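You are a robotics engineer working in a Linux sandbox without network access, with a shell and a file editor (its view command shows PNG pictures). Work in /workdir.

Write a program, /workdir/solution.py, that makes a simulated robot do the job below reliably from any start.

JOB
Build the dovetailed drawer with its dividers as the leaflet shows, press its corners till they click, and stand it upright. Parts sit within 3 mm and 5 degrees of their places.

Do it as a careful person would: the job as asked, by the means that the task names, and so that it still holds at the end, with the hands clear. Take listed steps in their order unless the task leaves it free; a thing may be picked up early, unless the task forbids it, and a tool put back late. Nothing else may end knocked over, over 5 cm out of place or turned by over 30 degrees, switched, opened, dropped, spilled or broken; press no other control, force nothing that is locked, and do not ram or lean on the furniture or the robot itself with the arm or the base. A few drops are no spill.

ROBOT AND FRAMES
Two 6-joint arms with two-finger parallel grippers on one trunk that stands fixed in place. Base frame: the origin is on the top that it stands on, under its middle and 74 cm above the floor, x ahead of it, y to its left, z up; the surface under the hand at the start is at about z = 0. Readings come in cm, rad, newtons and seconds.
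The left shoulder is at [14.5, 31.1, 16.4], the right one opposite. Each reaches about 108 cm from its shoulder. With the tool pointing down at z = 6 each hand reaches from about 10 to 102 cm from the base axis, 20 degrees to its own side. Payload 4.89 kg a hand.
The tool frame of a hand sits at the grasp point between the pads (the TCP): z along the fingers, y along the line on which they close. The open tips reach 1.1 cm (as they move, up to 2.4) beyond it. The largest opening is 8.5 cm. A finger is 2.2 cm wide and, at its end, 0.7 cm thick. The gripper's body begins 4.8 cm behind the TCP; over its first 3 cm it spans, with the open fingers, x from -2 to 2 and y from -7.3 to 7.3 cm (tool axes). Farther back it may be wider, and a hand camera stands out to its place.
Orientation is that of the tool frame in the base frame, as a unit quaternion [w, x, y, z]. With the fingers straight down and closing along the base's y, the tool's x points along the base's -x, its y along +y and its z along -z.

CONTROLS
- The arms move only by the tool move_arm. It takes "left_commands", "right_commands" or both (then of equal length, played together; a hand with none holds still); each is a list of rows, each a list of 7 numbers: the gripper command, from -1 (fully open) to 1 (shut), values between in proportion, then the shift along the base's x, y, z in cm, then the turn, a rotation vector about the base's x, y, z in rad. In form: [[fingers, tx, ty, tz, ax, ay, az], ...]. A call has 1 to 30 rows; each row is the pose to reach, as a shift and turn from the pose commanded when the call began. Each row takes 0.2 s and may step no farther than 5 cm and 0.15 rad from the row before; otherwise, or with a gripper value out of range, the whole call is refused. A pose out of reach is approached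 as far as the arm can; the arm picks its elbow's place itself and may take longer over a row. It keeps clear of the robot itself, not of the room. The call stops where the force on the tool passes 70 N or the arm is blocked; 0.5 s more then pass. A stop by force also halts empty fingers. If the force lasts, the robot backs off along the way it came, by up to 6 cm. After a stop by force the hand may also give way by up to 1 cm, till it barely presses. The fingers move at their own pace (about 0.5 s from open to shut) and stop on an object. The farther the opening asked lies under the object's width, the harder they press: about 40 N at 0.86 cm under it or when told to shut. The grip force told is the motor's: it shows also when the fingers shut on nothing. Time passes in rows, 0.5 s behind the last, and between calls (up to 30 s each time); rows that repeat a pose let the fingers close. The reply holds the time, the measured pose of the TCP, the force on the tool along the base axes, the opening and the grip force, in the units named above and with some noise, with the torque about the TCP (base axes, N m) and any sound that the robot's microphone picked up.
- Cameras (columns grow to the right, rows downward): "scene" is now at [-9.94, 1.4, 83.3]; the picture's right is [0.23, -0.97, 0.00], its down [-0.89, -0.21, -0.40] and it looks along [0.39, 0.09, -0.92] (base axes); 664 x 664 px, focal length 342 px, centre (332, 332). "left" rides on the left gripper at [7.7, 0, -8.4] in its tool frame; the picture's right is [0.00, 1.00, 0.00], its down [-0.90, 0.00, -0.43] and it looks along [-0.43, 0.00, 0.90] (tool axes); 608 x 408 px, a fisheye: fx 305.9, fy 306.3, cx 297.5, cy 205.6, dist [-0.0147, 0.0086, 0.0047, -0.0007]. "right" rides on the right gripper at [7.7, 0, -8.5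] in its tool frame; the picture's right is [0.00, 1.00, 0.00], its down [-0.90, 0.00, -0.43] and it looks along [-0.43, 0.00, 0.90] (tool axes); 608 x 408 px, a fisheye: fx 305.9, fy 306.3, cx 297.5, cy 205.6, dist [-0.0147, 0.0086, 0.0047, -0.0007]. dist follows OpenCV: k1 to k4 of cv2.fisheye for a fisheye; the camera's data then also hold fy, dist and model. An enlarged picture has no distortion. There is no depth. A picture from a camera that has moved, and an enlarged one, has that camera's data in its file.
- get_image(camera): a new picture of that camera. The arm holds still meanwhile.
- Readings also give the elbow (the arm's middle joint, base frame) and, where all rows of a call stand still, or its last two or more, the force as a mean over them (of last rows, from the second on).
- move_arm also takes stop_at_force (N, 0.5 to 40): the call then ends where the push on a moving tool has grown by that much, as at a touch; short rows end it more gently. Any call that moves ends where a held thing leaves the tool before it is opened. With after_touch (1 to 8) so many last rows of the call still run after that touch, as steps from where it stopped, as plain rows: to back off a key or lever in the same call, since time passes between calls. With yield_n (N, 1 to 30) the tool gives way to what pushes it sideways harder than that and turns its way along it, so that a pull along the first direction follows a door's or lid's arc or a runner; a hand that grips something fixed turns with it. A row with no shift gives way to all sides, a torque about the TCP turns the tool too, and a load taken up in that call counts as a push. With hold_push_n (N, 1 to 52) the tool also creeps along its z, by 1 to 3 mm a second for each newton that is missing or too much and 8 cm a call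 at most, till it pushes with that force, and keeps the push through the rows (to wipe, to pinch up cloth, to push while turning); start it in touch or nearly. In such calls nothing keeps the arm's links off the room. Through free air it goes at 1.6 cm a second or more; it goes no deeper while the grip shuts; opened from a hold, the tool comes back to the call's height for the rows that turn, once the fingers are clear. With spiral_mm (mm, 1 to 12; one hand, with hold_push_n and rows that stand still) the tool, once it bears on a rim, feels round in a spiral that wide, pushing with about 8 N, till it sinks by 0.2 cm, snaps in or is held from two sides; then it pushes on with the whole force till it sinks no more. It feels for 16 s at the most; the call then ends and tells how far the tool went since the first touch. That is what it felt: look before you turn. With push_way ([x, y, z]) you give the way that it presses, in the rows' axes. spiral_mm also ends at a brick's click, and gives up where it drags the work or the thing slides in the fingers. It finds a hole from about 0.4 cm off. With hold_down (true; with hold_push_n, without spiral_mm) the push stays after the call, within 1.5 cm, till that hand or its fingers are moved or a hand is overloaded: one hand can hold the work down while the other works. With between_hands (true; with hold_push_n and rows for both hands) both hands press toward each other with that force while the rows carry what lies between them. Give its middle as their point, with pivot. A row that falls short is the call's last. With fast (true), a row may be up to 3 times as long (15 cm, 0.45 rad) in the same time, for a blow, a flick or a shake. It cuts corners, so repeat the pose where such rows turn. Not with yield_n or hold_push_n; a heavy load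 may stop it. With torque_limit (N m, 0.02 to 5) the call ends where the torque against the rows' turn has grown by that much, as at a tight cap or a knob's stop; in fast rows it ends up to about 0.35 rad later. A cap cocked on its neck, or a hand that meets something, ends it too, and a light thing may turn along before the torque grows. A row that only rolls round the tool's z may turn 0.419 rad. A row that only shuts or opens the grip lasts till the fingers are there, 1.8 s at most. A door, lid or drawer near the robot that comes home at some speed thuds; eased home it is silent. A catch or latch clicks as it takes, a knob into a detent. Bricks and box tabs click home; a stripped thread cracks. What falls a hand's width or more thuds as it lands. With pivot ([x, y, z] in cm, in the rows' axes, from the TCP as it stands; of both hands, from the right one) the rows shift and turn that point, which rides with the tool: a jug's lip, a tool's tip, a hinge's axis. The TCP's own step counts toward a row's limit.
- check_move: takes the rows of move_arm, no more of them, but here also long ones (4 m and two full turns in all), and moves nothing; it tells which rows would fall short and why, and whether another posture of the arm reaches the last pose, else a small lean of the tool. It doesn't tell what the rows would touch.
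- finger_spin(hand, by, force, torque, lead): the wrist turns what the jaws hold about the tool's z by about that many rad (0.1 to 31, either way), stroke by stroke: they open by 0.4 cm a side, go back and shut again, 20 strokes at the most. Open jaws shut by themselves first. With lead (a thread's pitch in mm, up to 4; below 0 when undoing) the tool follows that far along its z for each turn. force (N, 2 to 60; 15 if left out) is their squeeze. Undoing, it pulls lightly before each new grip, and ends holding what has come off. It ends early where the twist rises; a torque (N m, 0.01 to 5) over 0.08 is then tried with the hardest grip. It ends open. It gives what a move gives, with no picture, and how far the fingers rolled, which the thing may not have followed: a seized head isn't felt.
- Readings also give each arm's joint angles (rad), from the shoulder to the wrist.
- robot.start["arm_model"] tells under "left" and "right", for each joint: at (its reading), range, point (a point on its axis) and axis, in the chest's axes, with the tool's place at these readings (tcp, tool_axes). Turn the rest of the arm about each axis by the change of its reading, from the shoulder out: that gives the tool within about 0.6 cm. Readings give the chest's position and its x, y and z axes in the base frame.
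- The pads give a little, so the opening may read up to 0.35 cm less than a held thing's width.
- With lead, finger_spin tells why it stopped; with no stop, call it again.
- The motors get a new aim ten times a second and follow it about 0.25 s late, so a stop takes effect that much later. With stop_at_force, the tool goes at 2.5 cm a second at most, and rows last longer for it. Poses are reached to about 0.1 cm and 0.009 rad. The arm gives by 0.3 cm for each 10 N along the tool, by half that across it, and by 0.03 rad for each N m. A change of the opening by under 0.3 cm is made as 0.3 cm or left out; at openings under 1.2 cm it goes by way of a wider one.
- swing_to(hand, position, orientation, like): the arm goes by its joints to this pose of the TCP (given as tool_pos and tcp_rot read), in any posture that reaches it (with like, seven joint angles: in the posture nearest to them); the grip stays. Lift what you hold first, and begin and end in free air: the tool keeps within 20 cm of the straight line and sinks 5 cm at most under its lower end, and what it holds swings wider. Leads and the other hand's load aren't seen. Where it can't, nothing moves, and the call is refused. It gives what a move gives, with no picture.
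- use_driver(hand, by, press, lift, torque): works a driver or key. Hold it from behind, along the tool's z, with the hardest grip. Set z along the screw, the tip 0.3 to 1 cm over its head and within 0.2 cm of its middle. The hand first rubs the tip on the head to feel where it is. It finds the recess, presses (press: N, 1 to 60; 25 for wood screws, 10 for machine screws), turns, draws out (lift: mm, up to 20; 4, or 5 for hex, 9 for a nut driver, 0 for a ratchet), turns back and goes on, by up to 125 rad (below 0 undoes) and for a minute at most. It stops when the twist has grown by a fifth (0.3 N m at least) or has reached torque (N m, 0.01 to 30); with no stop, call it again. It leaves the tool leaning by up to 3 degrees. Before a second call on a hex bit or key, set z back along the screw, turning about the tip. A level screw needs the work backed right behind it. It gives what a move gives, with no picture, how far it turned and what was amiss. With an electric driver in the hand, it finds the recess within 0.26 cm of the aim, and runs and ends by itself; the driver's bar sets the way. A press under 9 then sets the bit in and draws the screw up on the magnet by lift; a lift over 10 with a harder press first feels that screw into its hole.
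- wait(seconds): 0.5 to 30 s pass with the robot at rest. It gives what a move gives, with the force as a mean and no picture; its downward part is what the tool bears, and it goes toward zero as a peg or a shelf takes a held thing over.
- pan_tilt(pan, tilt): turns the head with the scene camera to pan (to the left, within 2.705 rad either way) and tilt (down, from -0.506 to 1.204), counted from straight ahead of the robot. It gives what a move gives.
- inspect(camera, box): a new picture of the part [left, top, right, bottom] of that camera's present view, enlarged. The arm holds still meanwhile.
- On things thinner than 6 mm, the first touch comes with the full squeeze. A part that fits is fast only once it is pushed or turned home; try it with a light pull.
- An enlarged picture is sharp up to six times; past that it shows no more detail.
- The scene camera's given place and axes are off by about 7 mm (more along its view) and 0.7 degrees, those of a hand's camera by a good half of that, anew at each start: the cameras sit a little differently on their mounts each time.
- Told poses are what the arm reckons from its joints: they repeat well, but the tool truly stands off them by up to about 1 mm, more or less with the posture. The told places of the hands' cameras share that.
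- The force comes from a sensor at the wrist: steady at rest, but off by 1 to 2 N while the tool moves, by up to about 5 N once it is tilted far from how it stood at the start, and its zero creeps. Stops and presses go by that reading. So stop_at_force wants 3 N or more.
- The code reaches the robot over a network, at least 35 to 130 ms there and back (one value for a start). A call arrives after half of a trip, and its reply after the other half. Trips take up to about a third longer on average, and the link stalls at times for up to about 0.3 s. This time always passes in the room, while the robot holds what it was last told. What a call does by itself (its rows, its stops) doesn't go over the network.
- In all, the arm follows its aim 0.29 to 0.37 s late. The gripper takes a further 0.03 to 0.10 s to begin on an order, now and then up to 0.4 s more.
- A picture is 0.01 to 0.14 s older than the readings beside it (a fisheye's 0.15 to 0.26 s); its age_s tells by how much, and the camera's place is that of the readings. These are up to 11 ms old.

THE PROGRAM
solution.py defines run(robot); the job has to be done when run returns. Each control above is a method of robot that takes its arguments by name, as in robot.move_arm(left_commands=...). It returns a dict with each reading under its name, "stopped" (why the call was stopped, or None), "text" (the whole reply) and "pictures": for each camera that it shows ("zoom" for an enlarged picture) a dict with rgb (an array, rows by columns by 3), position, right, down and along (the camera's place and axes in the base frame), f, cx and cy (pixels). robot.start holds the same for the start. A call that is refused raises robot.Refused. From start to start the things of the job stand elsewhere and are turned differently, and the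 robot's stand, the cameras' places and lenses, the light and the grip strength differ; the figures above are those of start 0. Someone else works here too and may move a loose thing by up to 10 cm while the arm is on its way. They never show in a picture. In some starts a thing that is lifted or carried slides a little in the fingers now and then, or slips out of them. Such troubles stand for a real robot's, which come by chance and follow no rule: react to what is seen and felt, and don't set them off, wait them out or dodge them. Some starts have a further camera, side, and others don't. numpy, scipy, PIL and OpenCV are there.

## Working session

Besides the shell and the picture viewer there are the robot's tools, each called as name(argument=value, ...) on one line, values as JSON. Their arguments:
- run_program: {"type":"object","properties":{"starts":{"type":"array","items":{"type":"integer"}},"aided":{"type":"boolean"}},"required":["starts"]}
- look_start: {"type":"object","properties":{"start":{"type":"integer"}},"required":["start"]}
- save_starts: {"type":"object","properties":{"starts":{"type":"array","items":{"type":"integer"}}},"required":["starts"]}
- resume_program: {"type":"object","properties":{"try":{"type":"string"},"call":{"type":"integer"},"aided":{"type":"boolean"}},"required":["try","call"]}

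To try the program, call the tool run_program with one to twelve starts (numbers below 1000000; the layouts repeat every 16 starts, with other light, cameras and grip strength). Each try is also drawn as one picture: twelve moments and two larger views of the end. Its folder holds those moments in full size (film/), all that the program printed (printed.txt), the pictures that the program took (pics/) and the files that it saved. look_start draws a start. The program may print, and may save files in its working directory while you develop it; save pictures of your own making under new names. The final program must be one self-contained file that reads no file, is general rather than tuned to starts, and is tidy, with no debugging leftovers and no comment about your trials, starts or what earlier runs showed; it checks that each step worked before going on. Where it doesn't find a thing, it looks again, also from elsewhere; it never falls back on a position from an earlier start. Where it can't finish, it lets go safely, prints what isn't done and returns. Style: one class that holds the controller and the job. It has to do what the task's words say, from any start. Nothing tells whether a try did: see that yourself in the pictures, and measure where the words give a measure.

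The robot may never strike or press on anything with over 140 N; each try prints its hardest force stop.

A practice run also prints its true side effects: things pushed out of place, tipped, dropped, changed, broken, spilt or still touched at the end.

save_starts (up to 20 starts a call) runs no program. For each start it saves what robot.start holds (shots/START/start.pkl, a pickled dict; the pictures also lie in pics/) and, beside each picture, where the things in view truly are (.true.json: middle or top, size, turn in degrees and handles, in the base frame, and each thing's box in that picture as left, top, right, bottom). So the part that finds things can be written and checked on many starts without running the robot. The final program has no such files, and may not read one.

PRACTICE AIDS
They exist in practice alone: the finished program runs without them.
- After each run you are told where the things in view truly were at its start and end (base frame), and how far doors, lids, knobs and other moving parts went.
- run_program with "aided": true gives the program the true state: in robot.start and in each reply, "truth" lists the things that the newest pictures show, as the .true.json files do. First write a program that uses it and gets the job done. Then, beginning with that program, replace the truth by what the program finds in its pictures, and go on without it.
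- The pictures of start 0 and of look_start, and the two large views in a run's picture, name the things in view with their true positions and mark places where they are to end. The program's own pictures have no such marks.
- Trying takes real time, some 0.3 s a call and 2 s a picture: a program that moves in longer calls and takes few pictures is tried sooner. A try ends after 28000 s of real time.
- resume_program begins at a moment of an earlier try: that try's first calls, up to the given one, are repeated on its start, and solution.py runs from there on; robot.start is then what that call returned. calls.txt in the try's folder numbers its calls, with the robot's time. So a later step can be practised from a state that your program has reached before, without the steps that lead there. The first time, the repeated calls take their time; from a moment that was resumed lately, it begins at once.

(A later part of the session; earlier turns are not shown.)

```bash
cd /workdir; cat src/g_job.py
```

```text
    # ------------------------------------------------------------ the job

    def tipping(self, standing, others):
        """How well the drawer can be laid on its underside from this pose, held by its back, and by which hand."""
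        floor = as_balls(apply(standing, FOOTPRINT))
        spare = min([2.0, self.inside_mat(apply(standing, (0, -WIDTH / 2, 0)))[0] - 5, gap(floor, POLE).min() - 4]
                    + [clearance(floor, body).min() - 1 for body in others])
        tools = [standing @ spin(X, angle) @ TIPPING_GRASP @ shift(z=-back)
                 for angle, back in ((0, 8), (0, 0), (45, 0), (90, 0), (90, 6))]
        rooms = {hand: min(self.room(hand, tool, bodies, 3.5) for tool in tools) if spare > -1 else spare
                 for hand in HANDS for bodies in [others + self.fixtures(hand)]}
        reach = {hand: np.linalg.norm(self.arms[hand].base - tools[2][:3, 3]) for hand in HANDS}
        hand = max(HANDS, key=lambda hand: min(rooms[hand], 2) - reach[hand] / 100)
        return min(spare, rooms[hand]), hand

    def choose_site(self):
        """Picks the left side's pose on the mat, and the order of the walls, for the most room to build the drawer
        and tip it over; after each setback it asks for less."""
        side, walls = self.drawer, [self.parts[name] for name in WALLS]
        middle = min(block(range(10, 60), range(-40, 41), [0]), key=lambda place: -self.inside_mat(place)[0])
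        level, rest, sites = Record(shape=side.shape, pose=shift(z=0.2)), self.things(side, *walls), [(-0.2, side.pose)]
        for yaw, dx, dy in itertools.product(range(-70, 71, 10), range(-8, 9, 2), range(-10, 11, 2)):
            site = slid(level, middle + (dx, dy, 0.7), yaw)
            shoulder = min(np.linalg.norm((apply(site, side.shape.box) - arm.base)[:, :2], axis=1).min()
                           for arm in self.arms.values())
            aside = np.linalg.norm(apply(site, (0, -WIDTH / 2, 0)) - middle)
            sites.append((0.003 * abs(yaw) + 0.03 * aside + 0.2 * max(26 - shoulder, 0), site))
        slanted = {wall.name: [hold for hold in holds(wall)
                               if hold.offset in (0, 3) and hold.tool[:3, 2] @ hold.up > -0.8] for wall in walls}

        def gaps(site, first, second):
            laid, raised = (Record(shape=part.shape, pose=site) for part in (side, first))
            yield 2.0 if self.inside_mat(apply(site, side.shape.box)).min() > 0.5 else 0.0
            if len(self.setbacks) < 1:
                yield self.tipping(site, rest)[0]
            if len(self.setbacks) < 2:
                yield self.plan(second, site, rest + [laid, raised], slanted[second.name])[0]
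                yield self.plan(first, site, rest + [laid, second], slanted[first.name])[0]

        choice = roomiest((cost + extra, gaps(site, *order), (site, order))
                          for cost, site in sites for extra, order in ((0, walls), (0.2, walls[::-1])))[1]
        if not choice:
            raise Trouble("there is no room on the mat to build the drawer")
        self.site, self.walls = choice[0], [wall.name for wall in choice[1]]

    def off_site(self):
        return abs(corners(self.drawer) - apply(self.site, self.drawer.shape.box)).max() > 2

    def lay_down(self):
        """Brings the drawer, as far as it is built, to its site."""
        drawer = self.drawer
        if drawer.lost:
            self.find(drawer)
        if self.site is None:
            self.choose_site()
        if self.off_site():
            hand = self.fetch(drawer, self.site)
            self.travel(hand, shift(z=3.5) @ self.site @ inverse(drawer.grip))
            self.move(hand, shift(z=-0.3) @ self.site @ inverse(drawer.grip), 0.3, guard=5)
            self.release(hand, 8.5)
            drawer.pose, drawer.fallen = self.site, False
            self.spot(hand, drawer)
            if self.off_site():
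                raise Trouble(f"the {drawer.name} is not where it was laid")

    def fit_in(self, name):
        """Brings a part over its seat while the other hand watches, and pushes it home."""
        part, drawer, clicks = self.parts.get(name), self.drawer, self.clicks
        if part is None:
            return
        if drawer.lost:
            self.find(drawer)
        if part.lost and name == "bottom":
            # Dropped right over its grooves, it slides home by itself.
            self.find(part)
            if np.linalg.norm(centre(part) - apply(drawer.pose @ part.seats[0], part.shape.middle)) < 0.5:
                part.seat = part.seats[0]
                self.join(part)
                return
        if name in WALLS and len(self.setbacks) % 2:
            self.lay_down()
        hand = self.fetch(part, drawer.pose)
        seated = drawer.pose @ part.seat
        ready, tool = shift(z=part.ready) @ seated, seated @ inverse(part.grip)
        self.travel(hand, shift(z=part.ready + 5) @ tool)
        if name == "front" or name == "back" and part.fallen:
            self.examine(hand, part)
        watched = self.vantage(OTHER[hand], apply(ready, part.keys), part.sights @ ready[:3, :3].T, (19, 23, 28, 34),
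                               [part, drawer], [tool, shift(z=part.ready / 2) @ tool, tool @ shift(z=-6)])
        self.look(hand, part, watched, False)
        if np.linalg.norm(difference(tool, seated @ inverse(part.grip), -15 * Z)[:3]) > 2:
            raise Trouble(f"the {name} has slid in the fingers")
        self.align(hand, part, watched)
        self.sink(hand, part)
        self.press(hand, 8, clicks + (name in WALLS))
        if self.clicks == clicks:
            self.move(hand, self.tool(hand), 0.3)
            if not self.seated(hand, part, watched):
                raise Trouble(f"the {name} does not sit in its place")
        self.join(part)
        self.release(hand, part.width + part.slack + 0.5 * (part.width > 1))

    def join(self, part):
        """Counts a part that sits in its seat as one with the drawer."""
        drawer = self.drawer
        self.members.append((self.parts.pop(part.name).shape, part.seat))
        drawer.name, drawer.shape, drawer.sure = "drawer", union(self.members), 0.5
        drawer.handle = part.shape if part.name == "right side" else drawer.handle

    def fit_walls(self):
        for name in self.walls:
            self.fit_in(name)

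    def press_corners(self):
        """Presses each end of the right side, and through its wall the corner below, till all has clicked."""
        drawer = self.drawer
        if drawer.lost:
            self.find(drawer)
        for count, x in enumerate((8.2, -8.2) * 2):
            if count > 1 and self.clicks >= CLICKS:
                return
            options = []
            for hand, yaw in itertools.product(HANDS, range(0, 360, 45)):
                tool = pinch((x, HEIGHT / 2, WIDTH), yaw, 0, 0)
                goal, bodies = drawer.pose @ tool, self.fixtures(hand) + self.things(drawer)
                cost = np.linalg.norm(difference(self.aim[hand], goal) * [1, 1, 1, 9, 9, 9]) / 100 + yaw % 90 / 100
                gaps = self.gaps(hand, goal, 7 * Z, 8.5, bodies, [drawer])
                options.append((cost + self.whim(hand, goal), gaps, (hand, tool)))
            choice = roomiest(options)[1]
            if not choice:
                raise Trouble("there is no room to press the corners")
            hand, tool = choice
            self.park(OTHER[hand])
            self.fingers(hand, 8.5)
            self.travel(hand, shift(z=7) @ drawer.pose @ tool)
            self.spot(hand, drawer)
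            self.touch(hand, drawer.pose @ tool)
            self.press(hand, 25, CLICKS, 0.4)
            self.move(hand, shift(z=5) @ drawer.pose @ tool, 0.5)

    def stand_upright(self):
        """Takes the drawer by its back and tips it over its lower edge, after carrying it clear if need be."""
        drawer = self.drawer
        if drawer.lost:
            self.find(drawer)
        if drawer.pose[2, 1] > 0.9:
            return
        if len(self.setbacks) % 2:
            self.lay_down()
        others = self.things(drawer)
        offset = max(block(range(-12, 13, 3), range(-12, 13, 3), [0]), key=lambda offset: min(
            self.tipping(pose(offset) @ drawer.pose, others)[0], 0.5) - 0.02 * np.linalg.norm(offset))
        spare, hand = self.tipping(pose(offset) @ drawer.pose, others)
        if spare < (-0.5 if self.setbacks else 0.1):
            raise Trouble("there is no room to tip the drawer over")
        self.park(OTHER[hand])
        self.fingers(hand, 3.5)
        self.travel(hand, drawer.pose @ TIPPING_GRASP @ shift(z=-8))
        self.spot(hand, drawer)
        self.move(hand, drawer.pose @ TIPPING_GRASP @ shift(z=-4))
        if self.move(hand, drawer.pose @ TIPPING_GRASP, 0.4, guard=6):
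            raise Trouble("the fingers did not get round the back")
        self.fingers(hand, 0)
        if abs(self.opening(hand) - BACK.thick) > 0.35:
            self.fingers(hand, 3.5)
            raise Trouble("the fingers did not get hold of the back")
        drawer.grip, drawer.width, drawer.origin = inverse(self.tool(hand)) @ drawer.pose, BACK.thick, drawer.pose
        self.held[hand] = drawer
        standing, lift, angle = pose(offset) @ drawer.pose, 0.1, 0
        if offset.any():
            self.move(hand, shift(z=1.2) @ self.aim[hand], 0.3)
            self.move(hand, pose(offset) @ self.aim[hand], 0.5, guard=15)
            self.move(hand, standing @ inverse(drawer.grip), 0.2, guard=8)
        while angle < 90:
            goal = shift(z=lift) @ standing @ spin(X, angle + 15) @ inverse(drawer.grip)
            if not self.move(hand, goal, 0.8, guard=12):
                angle += 15
            elif lift < 0.8:
                lift += 0.15
            else:
                raise Trouble("the drawer does not tip over")
        self.move(hand, shift(z=-lift - 0.1) @ self.aim[hand], 0.1, guard=6)
        self.release(hand, 3.5)
        drawer.pose = standing @ spin(X, 90)
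        self.check_drawer()

    def check_drawer(self):
        """Sees from above that the drawer, with all that is in it so far, stands as it should."""
        if not self.locate(self.drawer, self.overview(centre(self.drawer))):
            raise Trouble("the drawer does not stand as it should")

    def recover(self):
        """Backs the hands away from the work; a held part stays in the hand."""
        for hand, part in self.held.items():
            if part is self.drawer and len(self.members) > 1:
                self.move(hand, shift(z=-7) @ self.aim[hand], 0.3, guard=6)
                part.lost = part.fallen = True
                self.release(hand, 3.5)
            elif part:
                top = edge_points(self.drawer)[:, 2].max() if part is not self.drawer else 0
                lift = np.clip(top + 3 - edge_points(part)[:, 2].min(), 0, part.ready + 3)
                self.move(hand, shift(z=lift) @ self.aim[hand], 0.5, guard=20)
            elif self.aim[hand][2, 3] < 25:
                self.back_off(hand)

    def let_go(self):
        """Sets down what is still held near where it came from, and takes the hands away."""
        for hand, part in self.held.items():
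            if part:
                self.park(OTHER[hand])
                as_before = shift(z=6) @ part.origin @ inverse(part.grip)
                as_now = pose((apply(part.origin, part.shape.middle) - centre(part)) * [1, 1, 0]) @ self.aim[hand]
                self.play(hand, self.route(hand, as_before) or self.route(hand, as_now) or [])
                self.move(hand, shift(z=-0.3 - corners(part)[:, 2].min()) @ self.aim[hand], 0.3, guard=5)
                self.release(hand, part.width + part.slack)
                part.lost = part.fallen = True
        for hand in sorted(HANDS, key=lambda hand: -self.aim[hand][2, 3]):
            self.park(hand)

    def attempt(self, step, *arguments):
        """Runs a step; tells what went wrong, if anything did."""
        try:
            step(*arguments)
        except (Trouble, self.robot.Refused, np.linalg.LinAlgError) as trouble:
            print(f"{self.now['clock']:.0f} s: {trouble}")
            return str(trouble)
        return None

    def persist(self, step, *arguments):
        """Tries a step again and again, the more differently the more often a trouble comes; True once it works."""
        self.setbacks, self.mood = [], np.zeros_like(self.mood)
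        while len(self.setbacks) < TRIES:
            trouble = self.attempt(step, *arguments)
            if trouble is None:
                return True
            self.mood = self.dice.normal(0, 0.05 + 0.15 * self.setbacks.count(trouble), self.mood.shape)
            self.setbacks.append(trouble)
            self.attempt(self.recover)
            if self.setbacks.count(trouble) == 5:
                self.attempt(self.let_go)
        return False

    def build(self):
        steps = [("find the parts", self.survey)]
        steps += [(f"calibrate the {hand} camera", self.calibrate, hand) for hand in HANDS[::-1]]
        steps += [("lay the left side on the mat", self.lay_down), ("fit the back and the front", self.fit_walls)]
        steps += [(f"fit the {name}", self.fit_in, name) for name in ("bottom", "right side")]
        steps += [("press the corners", self.press_corners), ("stand the drawer upright", self.stand_upright)]
        steps += [(f"fit the {name}", self.fit_in, name) for name in self.parts if "divider" in name]
        steps += [("check the drawer", self.check_drawer)]
        while steps and self.persist(*steps[0][1:]):
            steps.pop(0)
        undone = [step[0] for step in steps] + ["make the corners click"] * (self.clicks < CLICKS)
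        undone += ["take the hands away"] * (not self.persist(self.let_go))
        print("Not done: " + "; ".join(undone) if undone else "The drawer is built and stands upright.")


def run(robot):
    DrawerBuilder(robot).build()
```

```bash
cd /workdir; cat src/f_handling.py
```

```text
    # ------------------------------------------------------------ handling

    def effort(self, hand, tool):
        """How awkward a pose is for a hand."""
        reach = np.linalg.norm(tool[:2, 3] - self.arms[hand].base[:2])
        return 2 * (1 + tool[2, 2]) + reach / 100 + self.whim(hand, tool)

    def gaps(self, hand, tool, back, opening, bodies, handled=()):
        """The room that a hand has at a pose, and on its way there."""
        yield self.room(hand, tool, bodies, opening, handled=handled, deft=3)
        yield self.room(hand, pose(back) @ tool, bodies, opening, handled=handled, deft=3)

    def placings(self, hand, part, hold, base, bodies):
        """The ways (cost, gaps, seat) in which a part, so held, can go into a drawer that has the pose `base`."""
        for seat in part.seats:
            tool = base @ seat @ hold.tool
            if tool[2, 2] < -0.5 and abs(hold.tool[1, 1]) > 0.9 and hold.offset < 6:
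                yield (0.15 * hold.offset + self.effort(hand, tool),
                       self.gaps(hand, tool, (part.ready + 5) * Z, hold.opening, bodies), seat)

    def plan(self, part, base, others, choices):
        """The room, and the best hand and hold of the choices, for bringing a part into a drawer that has the pose
        `base`; without one, for taking it up by an end so that it can be handed over."""
        options = []
        for hand in self.free_hands():
            bodies = self.fixtures(hand) + others
            for hold in choices:
                grasp, up = part.pose @ hold.tool, part.pose[:3, :3] @ hold.up
                if grasp[2, 2] < -0.1 and up[2] > -0.2:
                    outward = np.linalg.norm(np.cross(apply(hold.tool, -3 * Z) - part.shape.middle, hold.up))
                    by_an_end = [(-0.4 * outward, (), None)]
                    ends = by_an_end if base is None else self.placings(hand, part, hold, base, bodies)
                    for cost, gaps, seat in ends:
                        cost += self.effort(hand, grasp)
                        if seat is not None:
                            cost += 0.05 * np.linalg.norm(difference(part.pose, base @ seat)[3:])
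                        taking = self.gaps(hand, grasp, 10 * up, hold.opening, bodies, [part])
                        options.append((cost, itertools.chain(taking, gaps), (hand, hold)))
        return roomiest(options)

    def clasp(self, hand, part, hold):
        """Sets the open fingers round a part from close by, and shuts them."""
        grasp = part.pose @ hold.tool
        self.move(hand, grasp, 0.4, guard=6)
        if (self.tool(hand) - grasp)[:3, 3] @ part.pose[:3, :3] @ hold.up > 0.35:
            raise Trouble(f"the fingers did not get round the {part.name}")
        if hold.width > 2:
            self.fingers(hand, hold.width + 0.4)
        self.fingers(hand, 0)
        if not hold.width / 2 < self.opening(hand) < hold.width + 0.3:
            self.fingers(hand, hold.opening)
            raise Trouble(f"the fingers did not get hold of the {part.name}")
        part.grip, part.width = squeezed(inverse(self.tool(hand)) @ part.pose, part.shape), hold.width
        self.held[hand] = part

    def drag(self, part):
        """Slides a part that lies too tight for the fingers out into the open, under their shut tips."""
        others, (frame, half), options = self.things(part), plank(part.shape), []
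        frame, points = part.pose @ frame, apply(part.pose, part.shape.points[::4]) + 0.3 * Z

        def free(places):
            return min(clearance(as_balls(places), body).min() for body in others)

        def gaps(hand, tool, step):
            yield 3 + 5 * min(free(np.vstack(np.linspace(points, points + step, 8))) - min(free(points), 0.3), 0)
            for goal in (tool, shift(z=7) @ tool, pose(step / 2) @ tool, pose(step) @ tool):
                yield self.room(hand, goal, self.fixtures(hand) + others, 0, deft=3)

        tops = apply(frame, block((-5, 0, 5), (-5, 0, 5) if half[1] > 7 else [0], [np.copysign(half[2], frame[2, 2])]))
        for angle, far, top in itertools.product(range(0, 360, 15), (5, 9, 13), tops):
            step = apply(spin(Z, angle), far * lengthwise(part))
            onto_mat = np.diff(self.inside_mat([top, top + step]).clip(-5, 0))[0]
            cost = 0.1 * far + 0.3 * top[2] - 0.01 * step @ (top - frame[:3, 3]) + max(onto_mat, 0)
            cost += 0.15 * max(np.linalg.norm(frame[:3, 3] + step - BOTH_REACH) - 15, 0)
            cost -= min(free([frame[:3, 3] + step]), half[1] + 4.5)
            # Too steeply downhill, the fingertips would slide off.
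            cost += 100 * max(0.77 - abs(unit(0.5 * unit(step) - Z) @ frame[:3, 2]), 0)
            for hand, yaw in itertools.product(self.free_hands(), range(0, 360, 90)):
                tool = pinch(top, heading(frame[:3, 0]) + yaw, 0, 0)
                options.append((cost + self.effort(hand, tool), gaps(hand, tool, step), (hand, tool, step)))
        choice = roomiest(options)[1]
        if choice:
            hand, tool, step = choice
            self.park(OTHER[hand])
            self.touch(hand, tool)
            self.press(hand, 10)
            self.move(hand, pose(step) @ self.aim[hand], 0.5, guard=22)

    def touch(self, hand, tool, opening=0):
        """Sets the fingertips down at this pose."""
        self.fingers(hand, opening)
        self.travel(hand, shift(z=7) @ tool)
        self.move(hand, shift(z=0.8) @ tool)
        if not self.move(hand, shift(z=-0.7) @ tool, 0.15, guard=5):
            raise Trouble("the fingertips met nothing")

    def scoop(self, part):
        """Takes up a plate that lies flat: one hand stops its far rim while a pad of the other raises the near
        rim and slides under it.  Tells which hand has it; None if there is no room."""
        others, options = self.things(part), []

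        def gaps(hand, path, stop):
            yield from self.gaps(OTHER[hand], stop, 7 * Z, 0, self.fixtures(OTHER[hand]) + others)
            bodies = [self.arm_body(OTHER[hand], stop), self.unseen] + others
            for tool in [shift(z=7) @ path[0]] + path:
                yield self.room(hand, tool, bodies, SCOOP_OPENING, deft=3)

        square = [hold for hold in holds(part) if hold.offset == 0 and hold.tool[:3, 2] @ hold.up < -0.99]
        stops = [pinch((-1.6, 0, 0), yaw, lean, 0) for yaw in range(0, 360, 90) for lean in (0, 25, -25)]
        stops = [stop for stop in stops if stop[0, 2] < 0.01]
        for hand, hold, twin, stop in itertools.product(HANDS, square, twins(part.shape)[:2], stops):
            place, length = part.pose @ twin, np.ptp(part.shape.points @ hold.up)
            outward, side = place[:3, :3] @ hold.up, -np.sign((place @ hold.tool)[2, 1])
            hinge = pose(centre(part) - length / 2 * outward - 0.2 * Z) @ spin(Z, heading(outward))
            path, stop = scooping(hinge, length + 0.8, side), hinge @ stop
            cost = self.effort(hand, path[0]) + self.effort(OTHER[hand], stop) - hold.up[2] / 2
            options.append((cost, gaps(hand, path, stop), (hand, hold, hinge, length, side, stop)))
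        choice = roomiest(options)[1]
        if not choice:
            return None
        hand, hold, hinge, length, side, stop = choice
        self.park(hand)
        self.touch(OTHER[hand], stop)
        part.origin, part.lost = part.pose, True
        self.touch(hand, scooping(hinge, length + 0.8, side)[0], SCOOP_OPENING)
        if not self.move(hand, pose(-2.6 * hinge[:3, 0]) @ self.aim[hand], 0.15, guard=8):
            raise Trouble(f"the pad did not meet the rim of the {part.name}")
        path = scooping(hinge, length, side)
        hinge = pose((self.aim[hand] - path[0])[:3, 3] - 0.25 * hinge[:3, 0]) @ hinge
        path = [self.aim[hand]] + scooping(hinge, length, side)
        self.play(hand, [tool for ends in zip(path, path[1:]) for tool in between(*ends, 0.5)] + path[-1:] * 2)
        part.pose = self.aim[hand] @ inverse(hold.tool)
        self.clasp(hand, part, hold)
        part.lost = False
        self.back_off(OTHER[hand])
        self.move(hand, shift(z=6) @ self.aim[hand], 0.7)
        return hand

    def pick_up(self, part, base):
        """Lifts a part, if possible in a hold in which it can be fitted; tells which hand has it."""
        if part.lost:
            self.find(part)
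        others, choices, before = self.things(part), list(holds(part)), centre(part)
        choice = self.plan(part, base, others, choices)[1] or self.plan(part, None, others, choices)[1]
        if not choice:
            hand = part.name == "bottom" and np.ptp(corners(part)[:, 2]) < 1 and self.scoop(part)
            if hand:
                return hand
            part.lost = True
            if part.fallen:
                self.drag(part)
            raise Trouble(f"there is no room to take the {part.name}")
        hand, hold = choice

        def above(height, aside=0.0):
            return part.pose @ pose(height * hold.up + aside * hold.tool[:3, 1]) @ hold.tool

        # Seen right on its edge, a thin plate shows too little of itself.
        ways = (-1, 1) if hold.width < 0.5 else [0]
        aside = max(ways, key=lambda way: self.room(hand, above(10, 7 * way), others, hold.opening))
        self.park(OTHER[hand])
        self.fingers(hand, hold.opening)
        self.travel(hand, above(10, 7 * aside))
        self.spot(hand, part)
        if np.linalg.norm(centre(part) - before) > 3:
            raise Trouble(f"the {part.name} has been moved")
        self.move(hand, above(part.bite + 1.5, 3 * aside))
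        self.spot(hand, part, wide=False)
        if aside:
            self.move(hand, above(part.bite + 1.5))
        self.clasp(hand, part, hold)
        part.origin, part.stand = part.pose, None
        lifts = [pose(6 * Z + along * lengthwise(part)) @ self.aim[hand] for along in (0, 3, -3, 6, -6)]
        self.move(hand, max(lifts, key=lambda tool: min(self.room(hand, tool, [], hold.width, part), 0.3)), 0.7)
        return hand

    def meeting(self, giver, part, hold, place):
        """The gaps of both arms as a part, at this pose, passes from one hand to the other."""
        taker, bodies = OTHER[giver], self.things(part) + [self.unseen]
        giving, taking = place @ inverse(part.grip), place @ hold.tool
        yield self.room(giver, giving, bodies, part.width, part) - 1
        yield self.room(taker, taking, bodies, hold.opening) - 1
        yield from self.gaps(taker, taking, 9 * place[:3, :3] @ hold.up, hold.opening, [self.arm_body(giver, giving)])
        yield self.room(giver, giving @ shift(z=-6), [self.arm_body(taker, taking)], part.width + 2, deft=3)

    def hand_over(self, giver, base):
        """Passes the held part to the other hand, if possible into a hold in which it can be fitted."""
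        part, taker = self.held[giver], OTHER[giver]
        self.park(taker)
        mine, bodies, options = inverse(part.grip), self.fixtures(taker) + self.things(part), []
        balls = np.vstack(list(hand_balls(mine, part.width + 2).values()))
        for hold in holds(part):
            if gap(np.vstack(list(hand_balls(hold.tool, hold.opening).values())), balls).min() > 4:
                fits = roomiest(self.placings(taker, part, hold, base, bodies))[1] is not None
                cost = 0.15 * hold.offset + 1 + hold.tool[:3, 2] @ hold.up if fits else 5 - 0.4 * hold.offset
                apart = unit(apply(mine, -20 * Z) - apply(hold.tool, -20 * Z)) * self.arms[giver].side
                ahead = unit(np.cross(mine[:3, 2] + hold.tool[:3, 2] + 0.01, apart))
                for _ in range(40 if fits else 4):
                    middle = self.dice.uniform((30, -20, 14), (50, 20, 30))
                    place = (pose(middle) @ turn(self.dice.normal(0, (0.2, 0.5, 0.4)))
                             @ pose(axes=np.array([ahead, apart, np.cross(ahead, apart)])) @ pose(-part.shape.middle))
                    awkward = self.effort(giver, place @ mine) + self.effort(taker, place @ hold.tool)
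                    gaps = self.meeting(giver, part, hold, place)
                    options.append((cost + 0.3 * awkward + middle[2] / 30, gaps, (hold, place)))
        choice = roomiest(options)[1]
        if not choice or self.held[taker]:
            raise Trouble(f"the {part.name} cannot be handed over")
        hold, place = choice
        self.travel(giver, place @ mine)
        self.fingers(taker, hold.opening)
        for height, far in ((9, 3.5), (part.bite + 2, 1)):
            goal = part.pose @ pose(height * hold.up) @ hold.tool
            self.travel(taker, goal) if far > 1 else self.move(taker, goal)
            before = part.pose
            self.gauge(giver, part, self.glances(taker, [corners(part)], True), far)
            if abs(corners(part) - apply(before, part.shape.box)).max() > 1.5:
                raise Trouble(f"the {part.name} has slid in the fingers")
        self.clasp(taker, part, hold)
        self.release(giver, self.opening(giver) + 2)
        return taker

    def fetch(self, part, base):
        """Gets a part into a hand, held so that it can go into a drawer that has the pose `base`; tells which hand."""
        hand = next((hand for hand in HANDS if self.held[hand] is part), None) or self.pick_up(part, base)
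        for _ in range(4):
            tool = inverse(part.grip)
            tips = apply(tool, tip_reach(part.width) * Z) - part.shape.middle
            offset = abs(tips[np.ptp(part.shape.box, axis=0).argmax()]) - 0.7
            hold = Record(tool=tool, opening=part.width + part.slack, offset=offset)
            part.seat = roomiest(self.placings(hand, part, hold, base, self.fixtures(hand) + self.things(part)))[1]
            if part.seat is not None:
                self.park(OTHER[hand])
                return hand
            hand = self.hand_over(hand, base)
        raise Trouble(f"there is no way to hold the {part.name} for fitting it")

    def release(self, hand, opening):
        self.held[hand] = None
        self.move(hand, self.tool(hand), 0.3)
        self.fingers(hand, opening)
        self.back_off(hand)

    def misfit(self, part, height=0.0):
        """How far a part's key points are from their places, or from this height above them."""
        return apply(part.pose, part.keys) - apply(shift(z=height) @ self.drawer.pose @ part.seat, part.keys)

    def come_down(self, hand, goal):
        """Reaches the goal with every joint coming from the same side, so that their friction tells alike."""
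        arm = self.arms[hand]
        joints, above = (joints_for(arm, tool) for tool in (goal, shift(z=1) @ goal))
        if joints is None or above is None:
            raise Trouble(f"the {hand} arm is at the end of its reach")
        start = posture(arm, above + np.where(above < joints - 0.002, -1, 1) * [0.005, 0, 0, 0.008, 0.012, 0.016])[0]
        self.play(hand, between(self.aim[hand], start, 0.7) + [start] + between(start, goal, 0.3) + [goal] * 2)

    def align(self, hand, part, watched):
        """Brings the held part right over its seat, till a close look agrees."""
        for attempt in range(5):
            if attempt:
                self.look(hand, part, watched, True)
            settled = attempt and abs(self.misfit(part, part.ready)).max() < 0.3
            for _ in range(5):
                error = abs(self.misfit(part, part.ready))
                if (error <= (0.04, 0.04, 0.15)).all():
                    break
                step = difference(part.pose, shift(z=part.ready) @ self.drawer.pose @ part.seat, part.shape.middle)
                goal = moved(part.pose, step * (1 if error.max() > 0.15 else 0.7), part.shape.middle)
                self.come_down(hand, goal @ inverse(part.pose) @ self.aim[hand])
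            if settled:
                return
        raise Trouble(f"the {part.name} does not come into line")

    def sink(self, hand, part):
        """Lowers the held part into its seat; where it catches, it feels round in a small circle."""
        catches = 0
        while catches < 3:
            height, top = self.misfit(part)[:, 2].mean(), self.aim[hand]
            mouth, home = shift(z=-min(1.2, height)) @ top, shift(z=-height - 0.3) @ top
            self.play(hand, between(top, mouth, 0.12) + between(mouth, home, 0.25), guard=4 + catches)
            left = self.misfit(part)[:, 2].mean()
            if left < 0.28:
                return
            catches = catches + 1 if left > height - 0.6 else 0
            here, radius = shift(z=-0.1) @ self.aim[hand], 0.07 + 0.04 * catches
            self.play(hand, [spin(Z, 45 * k, here[:3, 3]) @ shift(x=radius) @ spin(Z, -45 * k, here[:3, 3]) @ here
                             for k in range(12)] + [here])
        raise Trouble(f"the {part.name} does not go in")

    def press(self, hand, least, clicks=0, stride=0.2):
        """Pushes straight down in steps with at least this force, and harder till so many clicks have been heard."""
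        rest = self.force(hand)
        for _ in range(20):
            push = self.force(hand) - rest
            missing = (least if self.clicks >= clicks else 50) - push[2]
            if missing < 0:
                return
            deeper = min(stride, 0.1 + 0.03 * missing)
            self.move(hand, shift(0.012 * push[0], 0.012 * push[1], -deeper) @ self.aim[hand], stride / 2)
```

```bash
cd /workdir; cat src/c_models.py src/d_robot.py
```

```text
# ---------------------------------------------------------------- the parts
# Drawer frame: x from front to back, y from its underside to its open top, z from its left side to its right.

HEIGHT, WIDTH, INSIDE, THICK = 5.6, 19.0, 9.3, 1.0
GROOVE, GROOVE_DEPTH, PLAY = (0.94, 1.43), 0.42, 0.03
BOTTOM_Y = sum(GROOVE) / 2
WALLS = ("back", "front")
CLICKS = 3  # back, front and right side each click once as their corners come home
DADOS, DADO_WIDTH, SLOTS = (WIDTH / 2 - 2.89, WIDTH / 2 + 2.89), 0.67, (-3.2, 3.2)
FRONT = Record(way=-1, thick=1.4, flare=0.2, tails=((0.82, 2.32), (3.28, 4.78)))
BACK = Record(way=1, thick=1.0, flare=0.19, tails=((0.815, 4.585),))
TIPPING_GRASP = tool_pose((INSIDE + BACK.thick / 2, HEIGHT - 1.9, WIDTH / 2), -90, 45) @ shift(z=-tip_reach(BACK.thick))
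FOOTPRINT = block(np.linspace(-INSIDE - 2.4, INSIDE + 1, 12), np.linspace(-WIDTH, HEIGHT, 12), [1])


def side_pieces(outer, inner):
    floor = inner + np.sign(outer - inner) * GROOVE_DEPTH
    xs = (PLAY - INSIDE, INSIDE - PLAY)
    pieces = [block(xs, (0, HEIGHT), (outer, floor)), block(xs, (0, GROOVE[0]), (floor, inner)),
              block(xs, (GROOVE[1], HEIGHT), (floor, inner))]
    for wall in (FRONT, BACK):
        for low, high in wall.tails:
            tip = block([wall.way * (INSIDE + wall.thick)], (low - wall.flare, high + wall.flare), (outer, inner))
            pieces.append(np.vstack([block([wall.way * xs[1]], (low, high), (outer, inner)), tip]))
    return pieces


def wall_pieces(wall):
    def depth(*values):
        return [wall.way * (INSIDE + value) for value in values]

    zs = (THICK + PLAY, WIDTH - THICK - PLAY)
    pieces = [block(depth(GROOVE_DEPTH, wall.thick), (0, HEIGHT), zs),
              block(depth(0, GROOVE_DEPTH), (0, GROOVE[0]), zs)]
    cuts = [zs[0]] + [z + s * DADO_WIDTH / 2 for z in DADOS for s in (-1, 1)] + [zs[1]]
    pieces += [block(depth(0, GROOVE_DEPTH), (GROOVE[1], HEIGHT), cuts[i:i + 2]) for i in (0, 2, 4)]
    sockets = [(y + s * PLAY, y + s * (PLAY + wall.flare)) for tail in wall.tails for y, s in zip(tail, (-1, 1))]
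    cuts = [(0, 0)] + sockets + [(HEIGHT, HEIGHT)]
    for low, high in zip(cuts[::2], cuts[1::2]):
        for root, tip, way in ((zs[0], PLAY, 1), (zs[1], WIDTH - PLAY, -1)):
            pieces.append(np.vstack([block(depth(d), (low[k] + ease, high[k] - ease), levels)
                                     for ease, levels in ((0, (root, tip + way * 0.12)), (0.12, [tip]))
                                     for k, d in enumerate((ease, wall.thick - ease))]))
    return pieces


def knob_piece():
    angles = np.arange(8) * np.pi / 4
    return np.array([[-INSIDE - d, 2.95 + 0.95 * np.cos(a), WIDTH / 2 + 0.95 * np.sin(a)]
                     for a in angles for d in (1.4, 3.0)])


def bottom_pieces():
    def plate(x, z, half):
        return block((-x, x), (BOTTOM_Y - half, BOTTOM_Y + half), (WIDTH / 2 - z, WIDTH / 2 + z))

    return [np.vstack([plate(8.85, 8.4, 0.2), plate(9.08, 8.4, 0.09), plate(9.05, 8.85, 0.08)]),
            np.vstack([plate(9.45, 7.0, 0.2), plate(9.26, 8.4, 0.2), plate(9.65, 7.38, 0.09), plate(9.46, 8.4, 0.09)])]


def divider_pieces(half, slots, solid_half):
    """Own frame: x along it, y across it, z up from its lower edge."""
    def bar(xs, low, high):
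        return np.vstack([block(xs, (-0.3, 0.3), (low + 0.1 * (low == 0), high - 0.1 * (high == 3.8))),
                          block(xs, (-0.2, 0.2), (low, high))])

    cuts = [-half] + [x + s * 0.34 for x in slots for s in (-1, 1)] + [half]
    return [bar(cuts[i:i + 2], *(solid_half if i % 2 else (0, 3.8))) for i in range(5)]


def stand_pieces(half, top):
    """A holder for boards that stand along its x."""
    return [block((-7, 7), (-half, half), (0, 1))] + [block((s * 5, s * 6.6), (-half, half), (1, top)) for s in (-1, 1)]


def make_parts():
    """All things by name, each lying as it does in the kit.  To be fitted, a part is held across its own y.

    sure:   the share of its edges that proves it is found
    faint:  the least share that counts once it has fallen
    ruddy:  how much redder than the table it is at the least
    stand:  the holder that it stands in
    bite:   how far the fingertips go over it at the most
    slack:  how much wider than it the fingers open
    seats:  its possible poses in the drawer
    ready:  its height above the seat just before it engages
    keys:   points that have to meet the drawer
    sights: good directions, in its own frame, to watch that from
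    """
    def sights(x, y, z):
        return unit(block((-x, x), (-y, y), [z]))

    def wall(kind, rounded, place, sure):
        x = kind.way * (INSIDE + kind.thick / 2)
        return Record(shape=solid(wall_pieces(kind), rounded), pose=place @ spin(Y, 90), sure=sure, slack=1.2,
                      keys=np.array([(x, HEIGHT / 2, 1), (x, HEIGHT / 2, 6)]), sights=sights(0, 0.9, 0.45))

    def divider(shape, y, seat):
        return Record(shape=shape, pose=shift(0, y, 1), sure=0.55, slack=1.8, ready=4.6,
                      seats=[seat, seat @ spin(Z, 180)], keys=block(shape.box[[0, -1], 0], [0], [0]),
                      sights=sights(0, 0.8, 0.6), stand="rack", ruddy=0.17)

    long = solid(divider_pieces(9.65, SLOTS, (0, 1.9)))
    short = solid(divider_pieces(8.4, np.subtract(DADOS, WIDTH / 2), (1.9, 3.8)))
    along = shift(y=BOTTOM_Y + 0.2) @ spin(X, -90)
    across = shift(z=WIDTH / 2) @ along @ spin(Z, 90)
    easel = np.vstack([block((-9.65, 9.65), (-21, 21), [0]), block([3.75], (-21, 21), [26.5])])
    parts = {
        "left side": Record(shape=solid(side_pieces(0, THICK)), pose=SAME, sure=0.78),
        "back": wall(BACK, [], shift(z=INSIDE + BACK.thick), 0.78),
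        "front": wall(FRONT, [knob_piece()], shift(z=-INSIDE), 0.55),
        "bottom": Record(shape=solid(bottom_pieces(), outline=True), pose=shift(0, -BOTTOM_Y, 0.35), stand="holder",
                         sure=0.5, faint=0.58, bite=3, slack=3.6,
                         seats=[SAME, spin(Z, 180, (0, BOTTOM_Y, 0))], ready=17.9,
                         keys=block((-9.4, 9.4), [BOTTOM_Y], [1]), sights=sights(0.62, 0.28, 0.7)),
        "right side": Record(shape=solid(side_pieces(WIDTH, WIDTH - THICK)), pose=shift(z=THICK - WIDTH), sure=0.78,
                             keys=block((-10, 10), [HEIGHT / 2], [WIDTH - 0.5]), sights=sights(0, 0.94, 0.34)),
        "first long divider": divider(long, 5.7, shift(z=DADOS[0]) @ along),
        "second long divider": divider(long, 1.9, shift(z=DADOS[1]) @ along),
        "first short divider": divider(short, -1.9, shift(x=SLOTS[0]) @ across),
        "second short divider": divider(short, -5.7, shift(x=SLOTS[1]) @ across),
        "rack": Record(shape=solid(stand_pieces(8, 2.8)), pose=SAME, sure=0.55, stand="rack"),
        "holder": Record(shape=solid(stand_pieces(4, 3.4)), pose=SAME, sure=0.45, stand="holder"),
        "leaflet": Record(shape=solid([easel], spacing=1), pose=SAME, sure=0.5)}
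    usual = dict(stand=None, lost=True, fallen=False, faint=0.35, ruddy=-1, bite=1.7, slack=1.6, seats=[SAME],
                 ready=1.4)
    return {name: Record(**{**usual, "name": name, "handle": part.shape, **vars(part)}) for name, part in parts.items()}
# ---------------------------------------------------------------- the robot at work

TRIES = 12


class Trouble(Exception):
    """A step did not go as it should."""


class DrawerBuilder:
    """Builds the drawer on its left side, tips it upright and sets the dividers in.

    Every part is a model whose edges are fitted to the pictures.  While one hand fits a part, the camera of the
    other watches the joint.  A step that goes wrong raises Trouble and is tried again from what is then seen."""

    def __init__(self, robot):
        self.robot, self.now = robot, robot.start
        self.arms = {hand: make_arm(robot.start, hand) for hand in HANDS}
        self.aim = {hand: self.tool(hand) for hand in HANDS}
        self.jaw = {hand: -1.0 for hand in HANDS}
        self.held = {hand: None for hand in HANDS}
        self.cameras = {hand: Record(lens=robot.start["pictures"][hand], pose=SAME, told=SAME,
                                     eye=inverse(self.tool(hand)) @ camera_pose(robot.start["pictures"][hand]),
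                                     doubt=[0.4, 0.4, 0.7] + [0.007] * 3) for hand in HANDS}
        self.parts = make_parts()
        self.drawer = self.parts["left side"]
        self.members = [(self.drawer.shape, SAME)]
        self.unseen = Record(pose=SAME, shape=bulk([block((5, 120), (-120, 120), (-1, 20)),
                                                    block((50, 120), (-120, 120), (0, 28))]))
        self.mat, self.site, self.walls, self.clicks, self.setbacks = None, None, WALLS, 0, []
        self.dice, self.mood = np.random.default_rng(0), np.zeros((2, 3, 4))

    def whim(self, hand, tool):
        """A chance cost of a pose, drawn anew after each setback, that makes the next try differ from the last."""
        return np.sum(self.mood[HANDS.index(hand)] * tool[:3] * [1, 1, 1, 0.03])

    # ------------------------------------------------------------ moving

    def tool(self, hand):
        w, x, y, z = self.now[hand + "_tcp_rot"]
        return pose(self.now[hand + "_tool_pos"], Rotation.from_quat([x, y, z, w]).as_matrix())

    def opening(self, hand):
        return self.now[hand + "_gripper_width"]

    def force(self, hand):
        return np.array(self.now.get(hand + "_mean force", self.now[hand + "_force"]))

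    def feel(self):
        """Takes in the last reply: clicks, and whether a held part is still there."""
        self.clicks += str(self.now.get("heard")).count("snap")
        for hand, part in self.held.items():
            if part:
                part.pose = self.tool(hand) @ part.grip
                if "left the tool" in str(self.now["stopped"]) or self.opening(hand) < part.width / 2:
                    self.held[hand], part.lost, part.fallen = None, True, True
                    raise Trouble(f"the {part.name} slipped out of the fingers")

    def play(self, hand, path, guard=None):
        """Runs the tool through the poses; True if a touch of `guard` newtons ended that early."""
        options = {"stop_at_force": guard} if guard else {}
        for k in range(0, len(path), 28):
            stretch = path[k:k + 28]
            rows = [[self.jaw[hand]] + difference(self.aim[hand], tool).tolist() for tool in stretch]
            self.now = self.robot.move_arm(**{hand + "_commands": rows}, **options)
            miss = difference(stretch[-1], self.tool(hand))
            give = 0.05 * np.linalg.norm(self.force(hand))
            short = np.linalg.norm(miss[:3]) > 0.4 + give or np.linalg.norm(miss[3:]) > 0.03 + 0.1 * give
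            stopped = self.now["stopped"]
            self.aim[hand] = self.tool(hand) if short else stretch[-1]
            if stopped:
                self.aim = {side: self.tool(side) for side in HANDS}
            self.feel()
            if guard and stopped:
                return True
            if stopped or short:
                raise Trouble(f"the {hand} arm did not get through ({stopped or 'out of reach'})")
        return False

    def move(self, hand, goal, pace=1.0, guard=None):
        return self.play(hand, between(self.aim[hand], goal, pace) + [goal] * 2, guard)

    def fingers(self, hand, opening):
        command = float(np.clip(1 - opening / 4.25, -1, 1))
        if command != self.jaw[hand]:
            self.jaw[hand] = command
            self.play(hand, [self.aim[hand]])

    def free_hands(self):
        return [hand for hand in HANDS if not self.held[hand]]

    def things(self, *apart):
        return [part for part in self.parts.values() if not part.lost and all(part is not other for other in apart)]

    def sections(self, hand, tool):
        """The balls that fill an arm, by its sections."""
        return vars(arm_balls(self.arms[hand], joints_for(self.arms[hand], tool), self.opening(hand)))

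    def arm_body(self, hand, tool):
        """An arm as an obstacle, with the distance that the robot keeps from itself."""
        return Record(balls=np.vstack([balls + [0, 0, 0, 2 if name == "camera" else 4]
                                       for name, balls in self.sections(hand, tool).items()]))

    def obstacles(self, hand):
        """All that stands in this hand's way, the other arm included."""
        return [self.arm_body(OTHER[hand], self.aim[OTHER[hand]]), self.unseen] + self.things(self.held[hand])

    def room(self, hand, tool, bodies, opening, load=None, handled=(), deft=1):
        """The least gap between the arm, with its tool at this pose, and itself or the bodies.
        The fingers may touch those that are handled, and their gap to the others counts `deft` times."""
        arm = self.arms[hand]
        joints = joints_for(arm, tool)
        if joints is None or (abs(joints - arm.limits.mean(1)) > np.ptp(arm.limits, axis=1) / 2 - 0.06).any():
            return -np.inf
        mine = arm_balls(arm, joints, opening)
        stiff = np.vstack([mine.wrist + [0, 0, 0, WRIST_MARGIN], mine.camera, mine.palm])
        forearm = mine.forearm + [0, 0, 0, LINK_MARGIN]
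        outer, trunk = np.vstack([mine.fingers, stiff, forearm]), np.vstack([mine.base, mine.upper, POLE])
        if (outer[:, 2] - outer[:, 3]).min() < -0.1 or abs(np.cos(joints[4])) > 0.83 or joints[2] < 0.25:
            return -np.inf
        gaps = [gap(np.vstack([mine.wrist, mine.palm, mine.fingers]), trunk).min() - 4,
                gap(mine.camera, np.vstack([trunk, mine.forearm])).min() - 2.2,
                gap(np.vstack([mine.upper, mine.forearm]), POLE).min() - 2.5, (forearm[:, 2] - forearm[:, 3]).min()]
        gaps += [clearance(mine.upper, body).min() + 2 for body in bodies if body is not self.unseen]
        if load is not None:
            points = as_balls(apply(tool @ load.grip, load.shape.points[::6]))
            outer = np.vstack([outer, points])
            gaps += [points[:, 2].min(), gap(points, trunk).min() - LINK_MARGIN]
        weights = np.where(np.arange(len(outer)) < len(mine.fingers), deft, 1)
        return min(gaps + [(clearance(outer, body) * weights).min() for body in bodies]
                   + [clearance(stiff, body).min() for body in handled])

    def route(self, hand, goal, tries=400):
        """Poses that lead to the goal by the joints: detours grow from both ends till they meet."""
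        arm, bodies = self.arms[hand], self.obstacles(hand)

        def room(tool):
            return min(self.room(hand, tool, bodies, self.opening(hand), self.held[hand]), tool[2, 3] - 2.4)

        def wanted(tool):
            return min(2.5, *(spare + 0.15 * np.linalg.norm(tool[:3, 3] - place) for place, spare in ends))

        def free(start, end):
            path = swing(arm, start, end)
            return all(room(tool) >= wanted(tool) for offset in (2, 0, 3, 1) for tool in path[offset::4])

        ends = [(tool[:3, 3], room(tool) - 0.3) for tool in (self.aim[hand], goal)]
        if ends[1][1] < -0.3:
            return None
        trees = [[[joints_for(arm, tool)]] for tool in (self.aim[hand], goal)]
        for attempt in range(tries):
            mine, others = trees[attempt % 2], trees[1 - attempt % 2]
            branch = mine[self.dice.integers(len(mine))]
            if attempt:
                step = self.dice.normal([0, 0, 8, 0, 0, 0], [5, 5, 5, 0.15, 0.15, 0.15]) * self.dice.uniform(0.3, 1.5)
                joints = joints_for(arm, moved(posture(arm, branch[-1])[0], step))
                if joints is None or not free(branch[-1], joints):
                    continue
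                branch = branch + [joints]
                mine.append(branch)
            partner = max(others, key=lambda other: posture(arm, other[-1])[0][2, 3] * self.dice.random())
            if free(branch[-1], partner[-1]):
                stops, path = (partner + branch[::-1]) if attempt % 2 else (branch + partner[::-1]), []
                while len(stops) > 1:
                    last = next(k for k in range(len(stops) - 1, 0, -1) if k == 1 or free(stops[0], stops[k]))
                    path += swing(arm, stops[0], stops[last])
                    stops = stops[last:]
                return path + [goal] * 2
        return None

    def travel(self, hand, goal):
        path = self.route(hand, goal)
        if path is None:
            raise Trouble(f"there is no free way for the {hand} arm")
        self.play(hand, path)

    def back_off(self, hand):
        """Draws the empty fingers clear: along their length, or straight up if the arm has no room for that."""
        ways, bodies = (self.aim[hand] @ shift(z=-6), shift(z=6) @ self.aim[hand]), self.obstacles(hand)[:2]
        self.move(hand, max(ways, key=lambda tool: min(self.room(hand, tool, bodies, self.opening(hand)), 0)), guard=15)

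    def fixtures(self, hand):
        """What stands in this hand's way besides the parts, while the other hand is parked."""
        return [self.arm_body(OTHER[hand], self.parking(OTHER[hand])), self.unseen]

    def parking(self, hand):
        return tool_pose((34, self.arms[hand].side * 60, 35), self.arms[hand].side * 30)

    def park(self, hand):
        if np.linalg.norm(difference(self.aim[hand], self.parking(hand))) > 0.5:
            self.travel(hand, self.parking(hand))
```

```bash
cd /workdir; cat runs/054_start113/printed.txt | tail -60; ls runs/054_start113; ls runs/055_start113 | head -30
```

```text
318 s: the front does not go in
537 s: the right side slipped out of the fingers
933 s: the first short divider slipped out of the fingers
977 s: there is no room to take the first short divider
1124 s: the first short divider does not go in
1200 s: the first short divider does not go in
1299 s: the first short divider does not go in
1484 s: the second short divider does not go in
1584 s: the second short divider does not go in
1691 s: the second short divider does not go in
1762 s: the second short divider does not go in
1803 s: the second short divider is not where it should be in the fingers
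1892 s: the second short divider slipped out of the fingers
The drawer is built and stands upright.
calls.txt
film
film.png
pics
printed.txt
solution.py
calls.txt
d0017_locate_holder_0.jpg
d0017_locate_leaflet_0.jpg
d0019_locate_holder_0.jpg
d0021_locate_holder_0.jpg
d0023_locate_holder_0.jpg
d0026_locate_holder_0.jpg
d0029_locate_holder_0.jpg
d0031_locate_holder_0.jpg
d0034_locate_holder_0.jpg
d0036_locate_holder_0.jpg
d0038_locate_holder_0.jpg
d0040_locate_holder_0.jpg
d0042_locate_holder_0.jpg
d0044_locate_holder_0.jpg
d0046_locate_holder_0.jpg
d0063_locate_holder_0.jpg
d0063_locate_leaflet_0.jpg
d0065_locate_holder_0.jpg
d0067_locate_holder_0.jpg
d0069_locate_holder_0.jpg
d0094_spot_left_side_0.jpg
d0096_spot_left_side_0.jpg
d0107_spot_left_side_0.jpg
d0110_spot_back_0.jpg
d0112_spot_back_0.jpg
d0121_look_back_0.jpg
d0121_look_back_1.jpg
d0130_look_back_0.jpg
d0130_look_back_1.jpg
```

```bash
cd /workdir; cat runs/055_start113/printed.txt | cut -c1-220 | sed -n 1,140p
```

```text
142 s: the holder is nowhere to be seen
583 s: the right side slipped out of the fingers
1038 s: the first short divider does not sit in its place
The drawer is built and stands upright.
```

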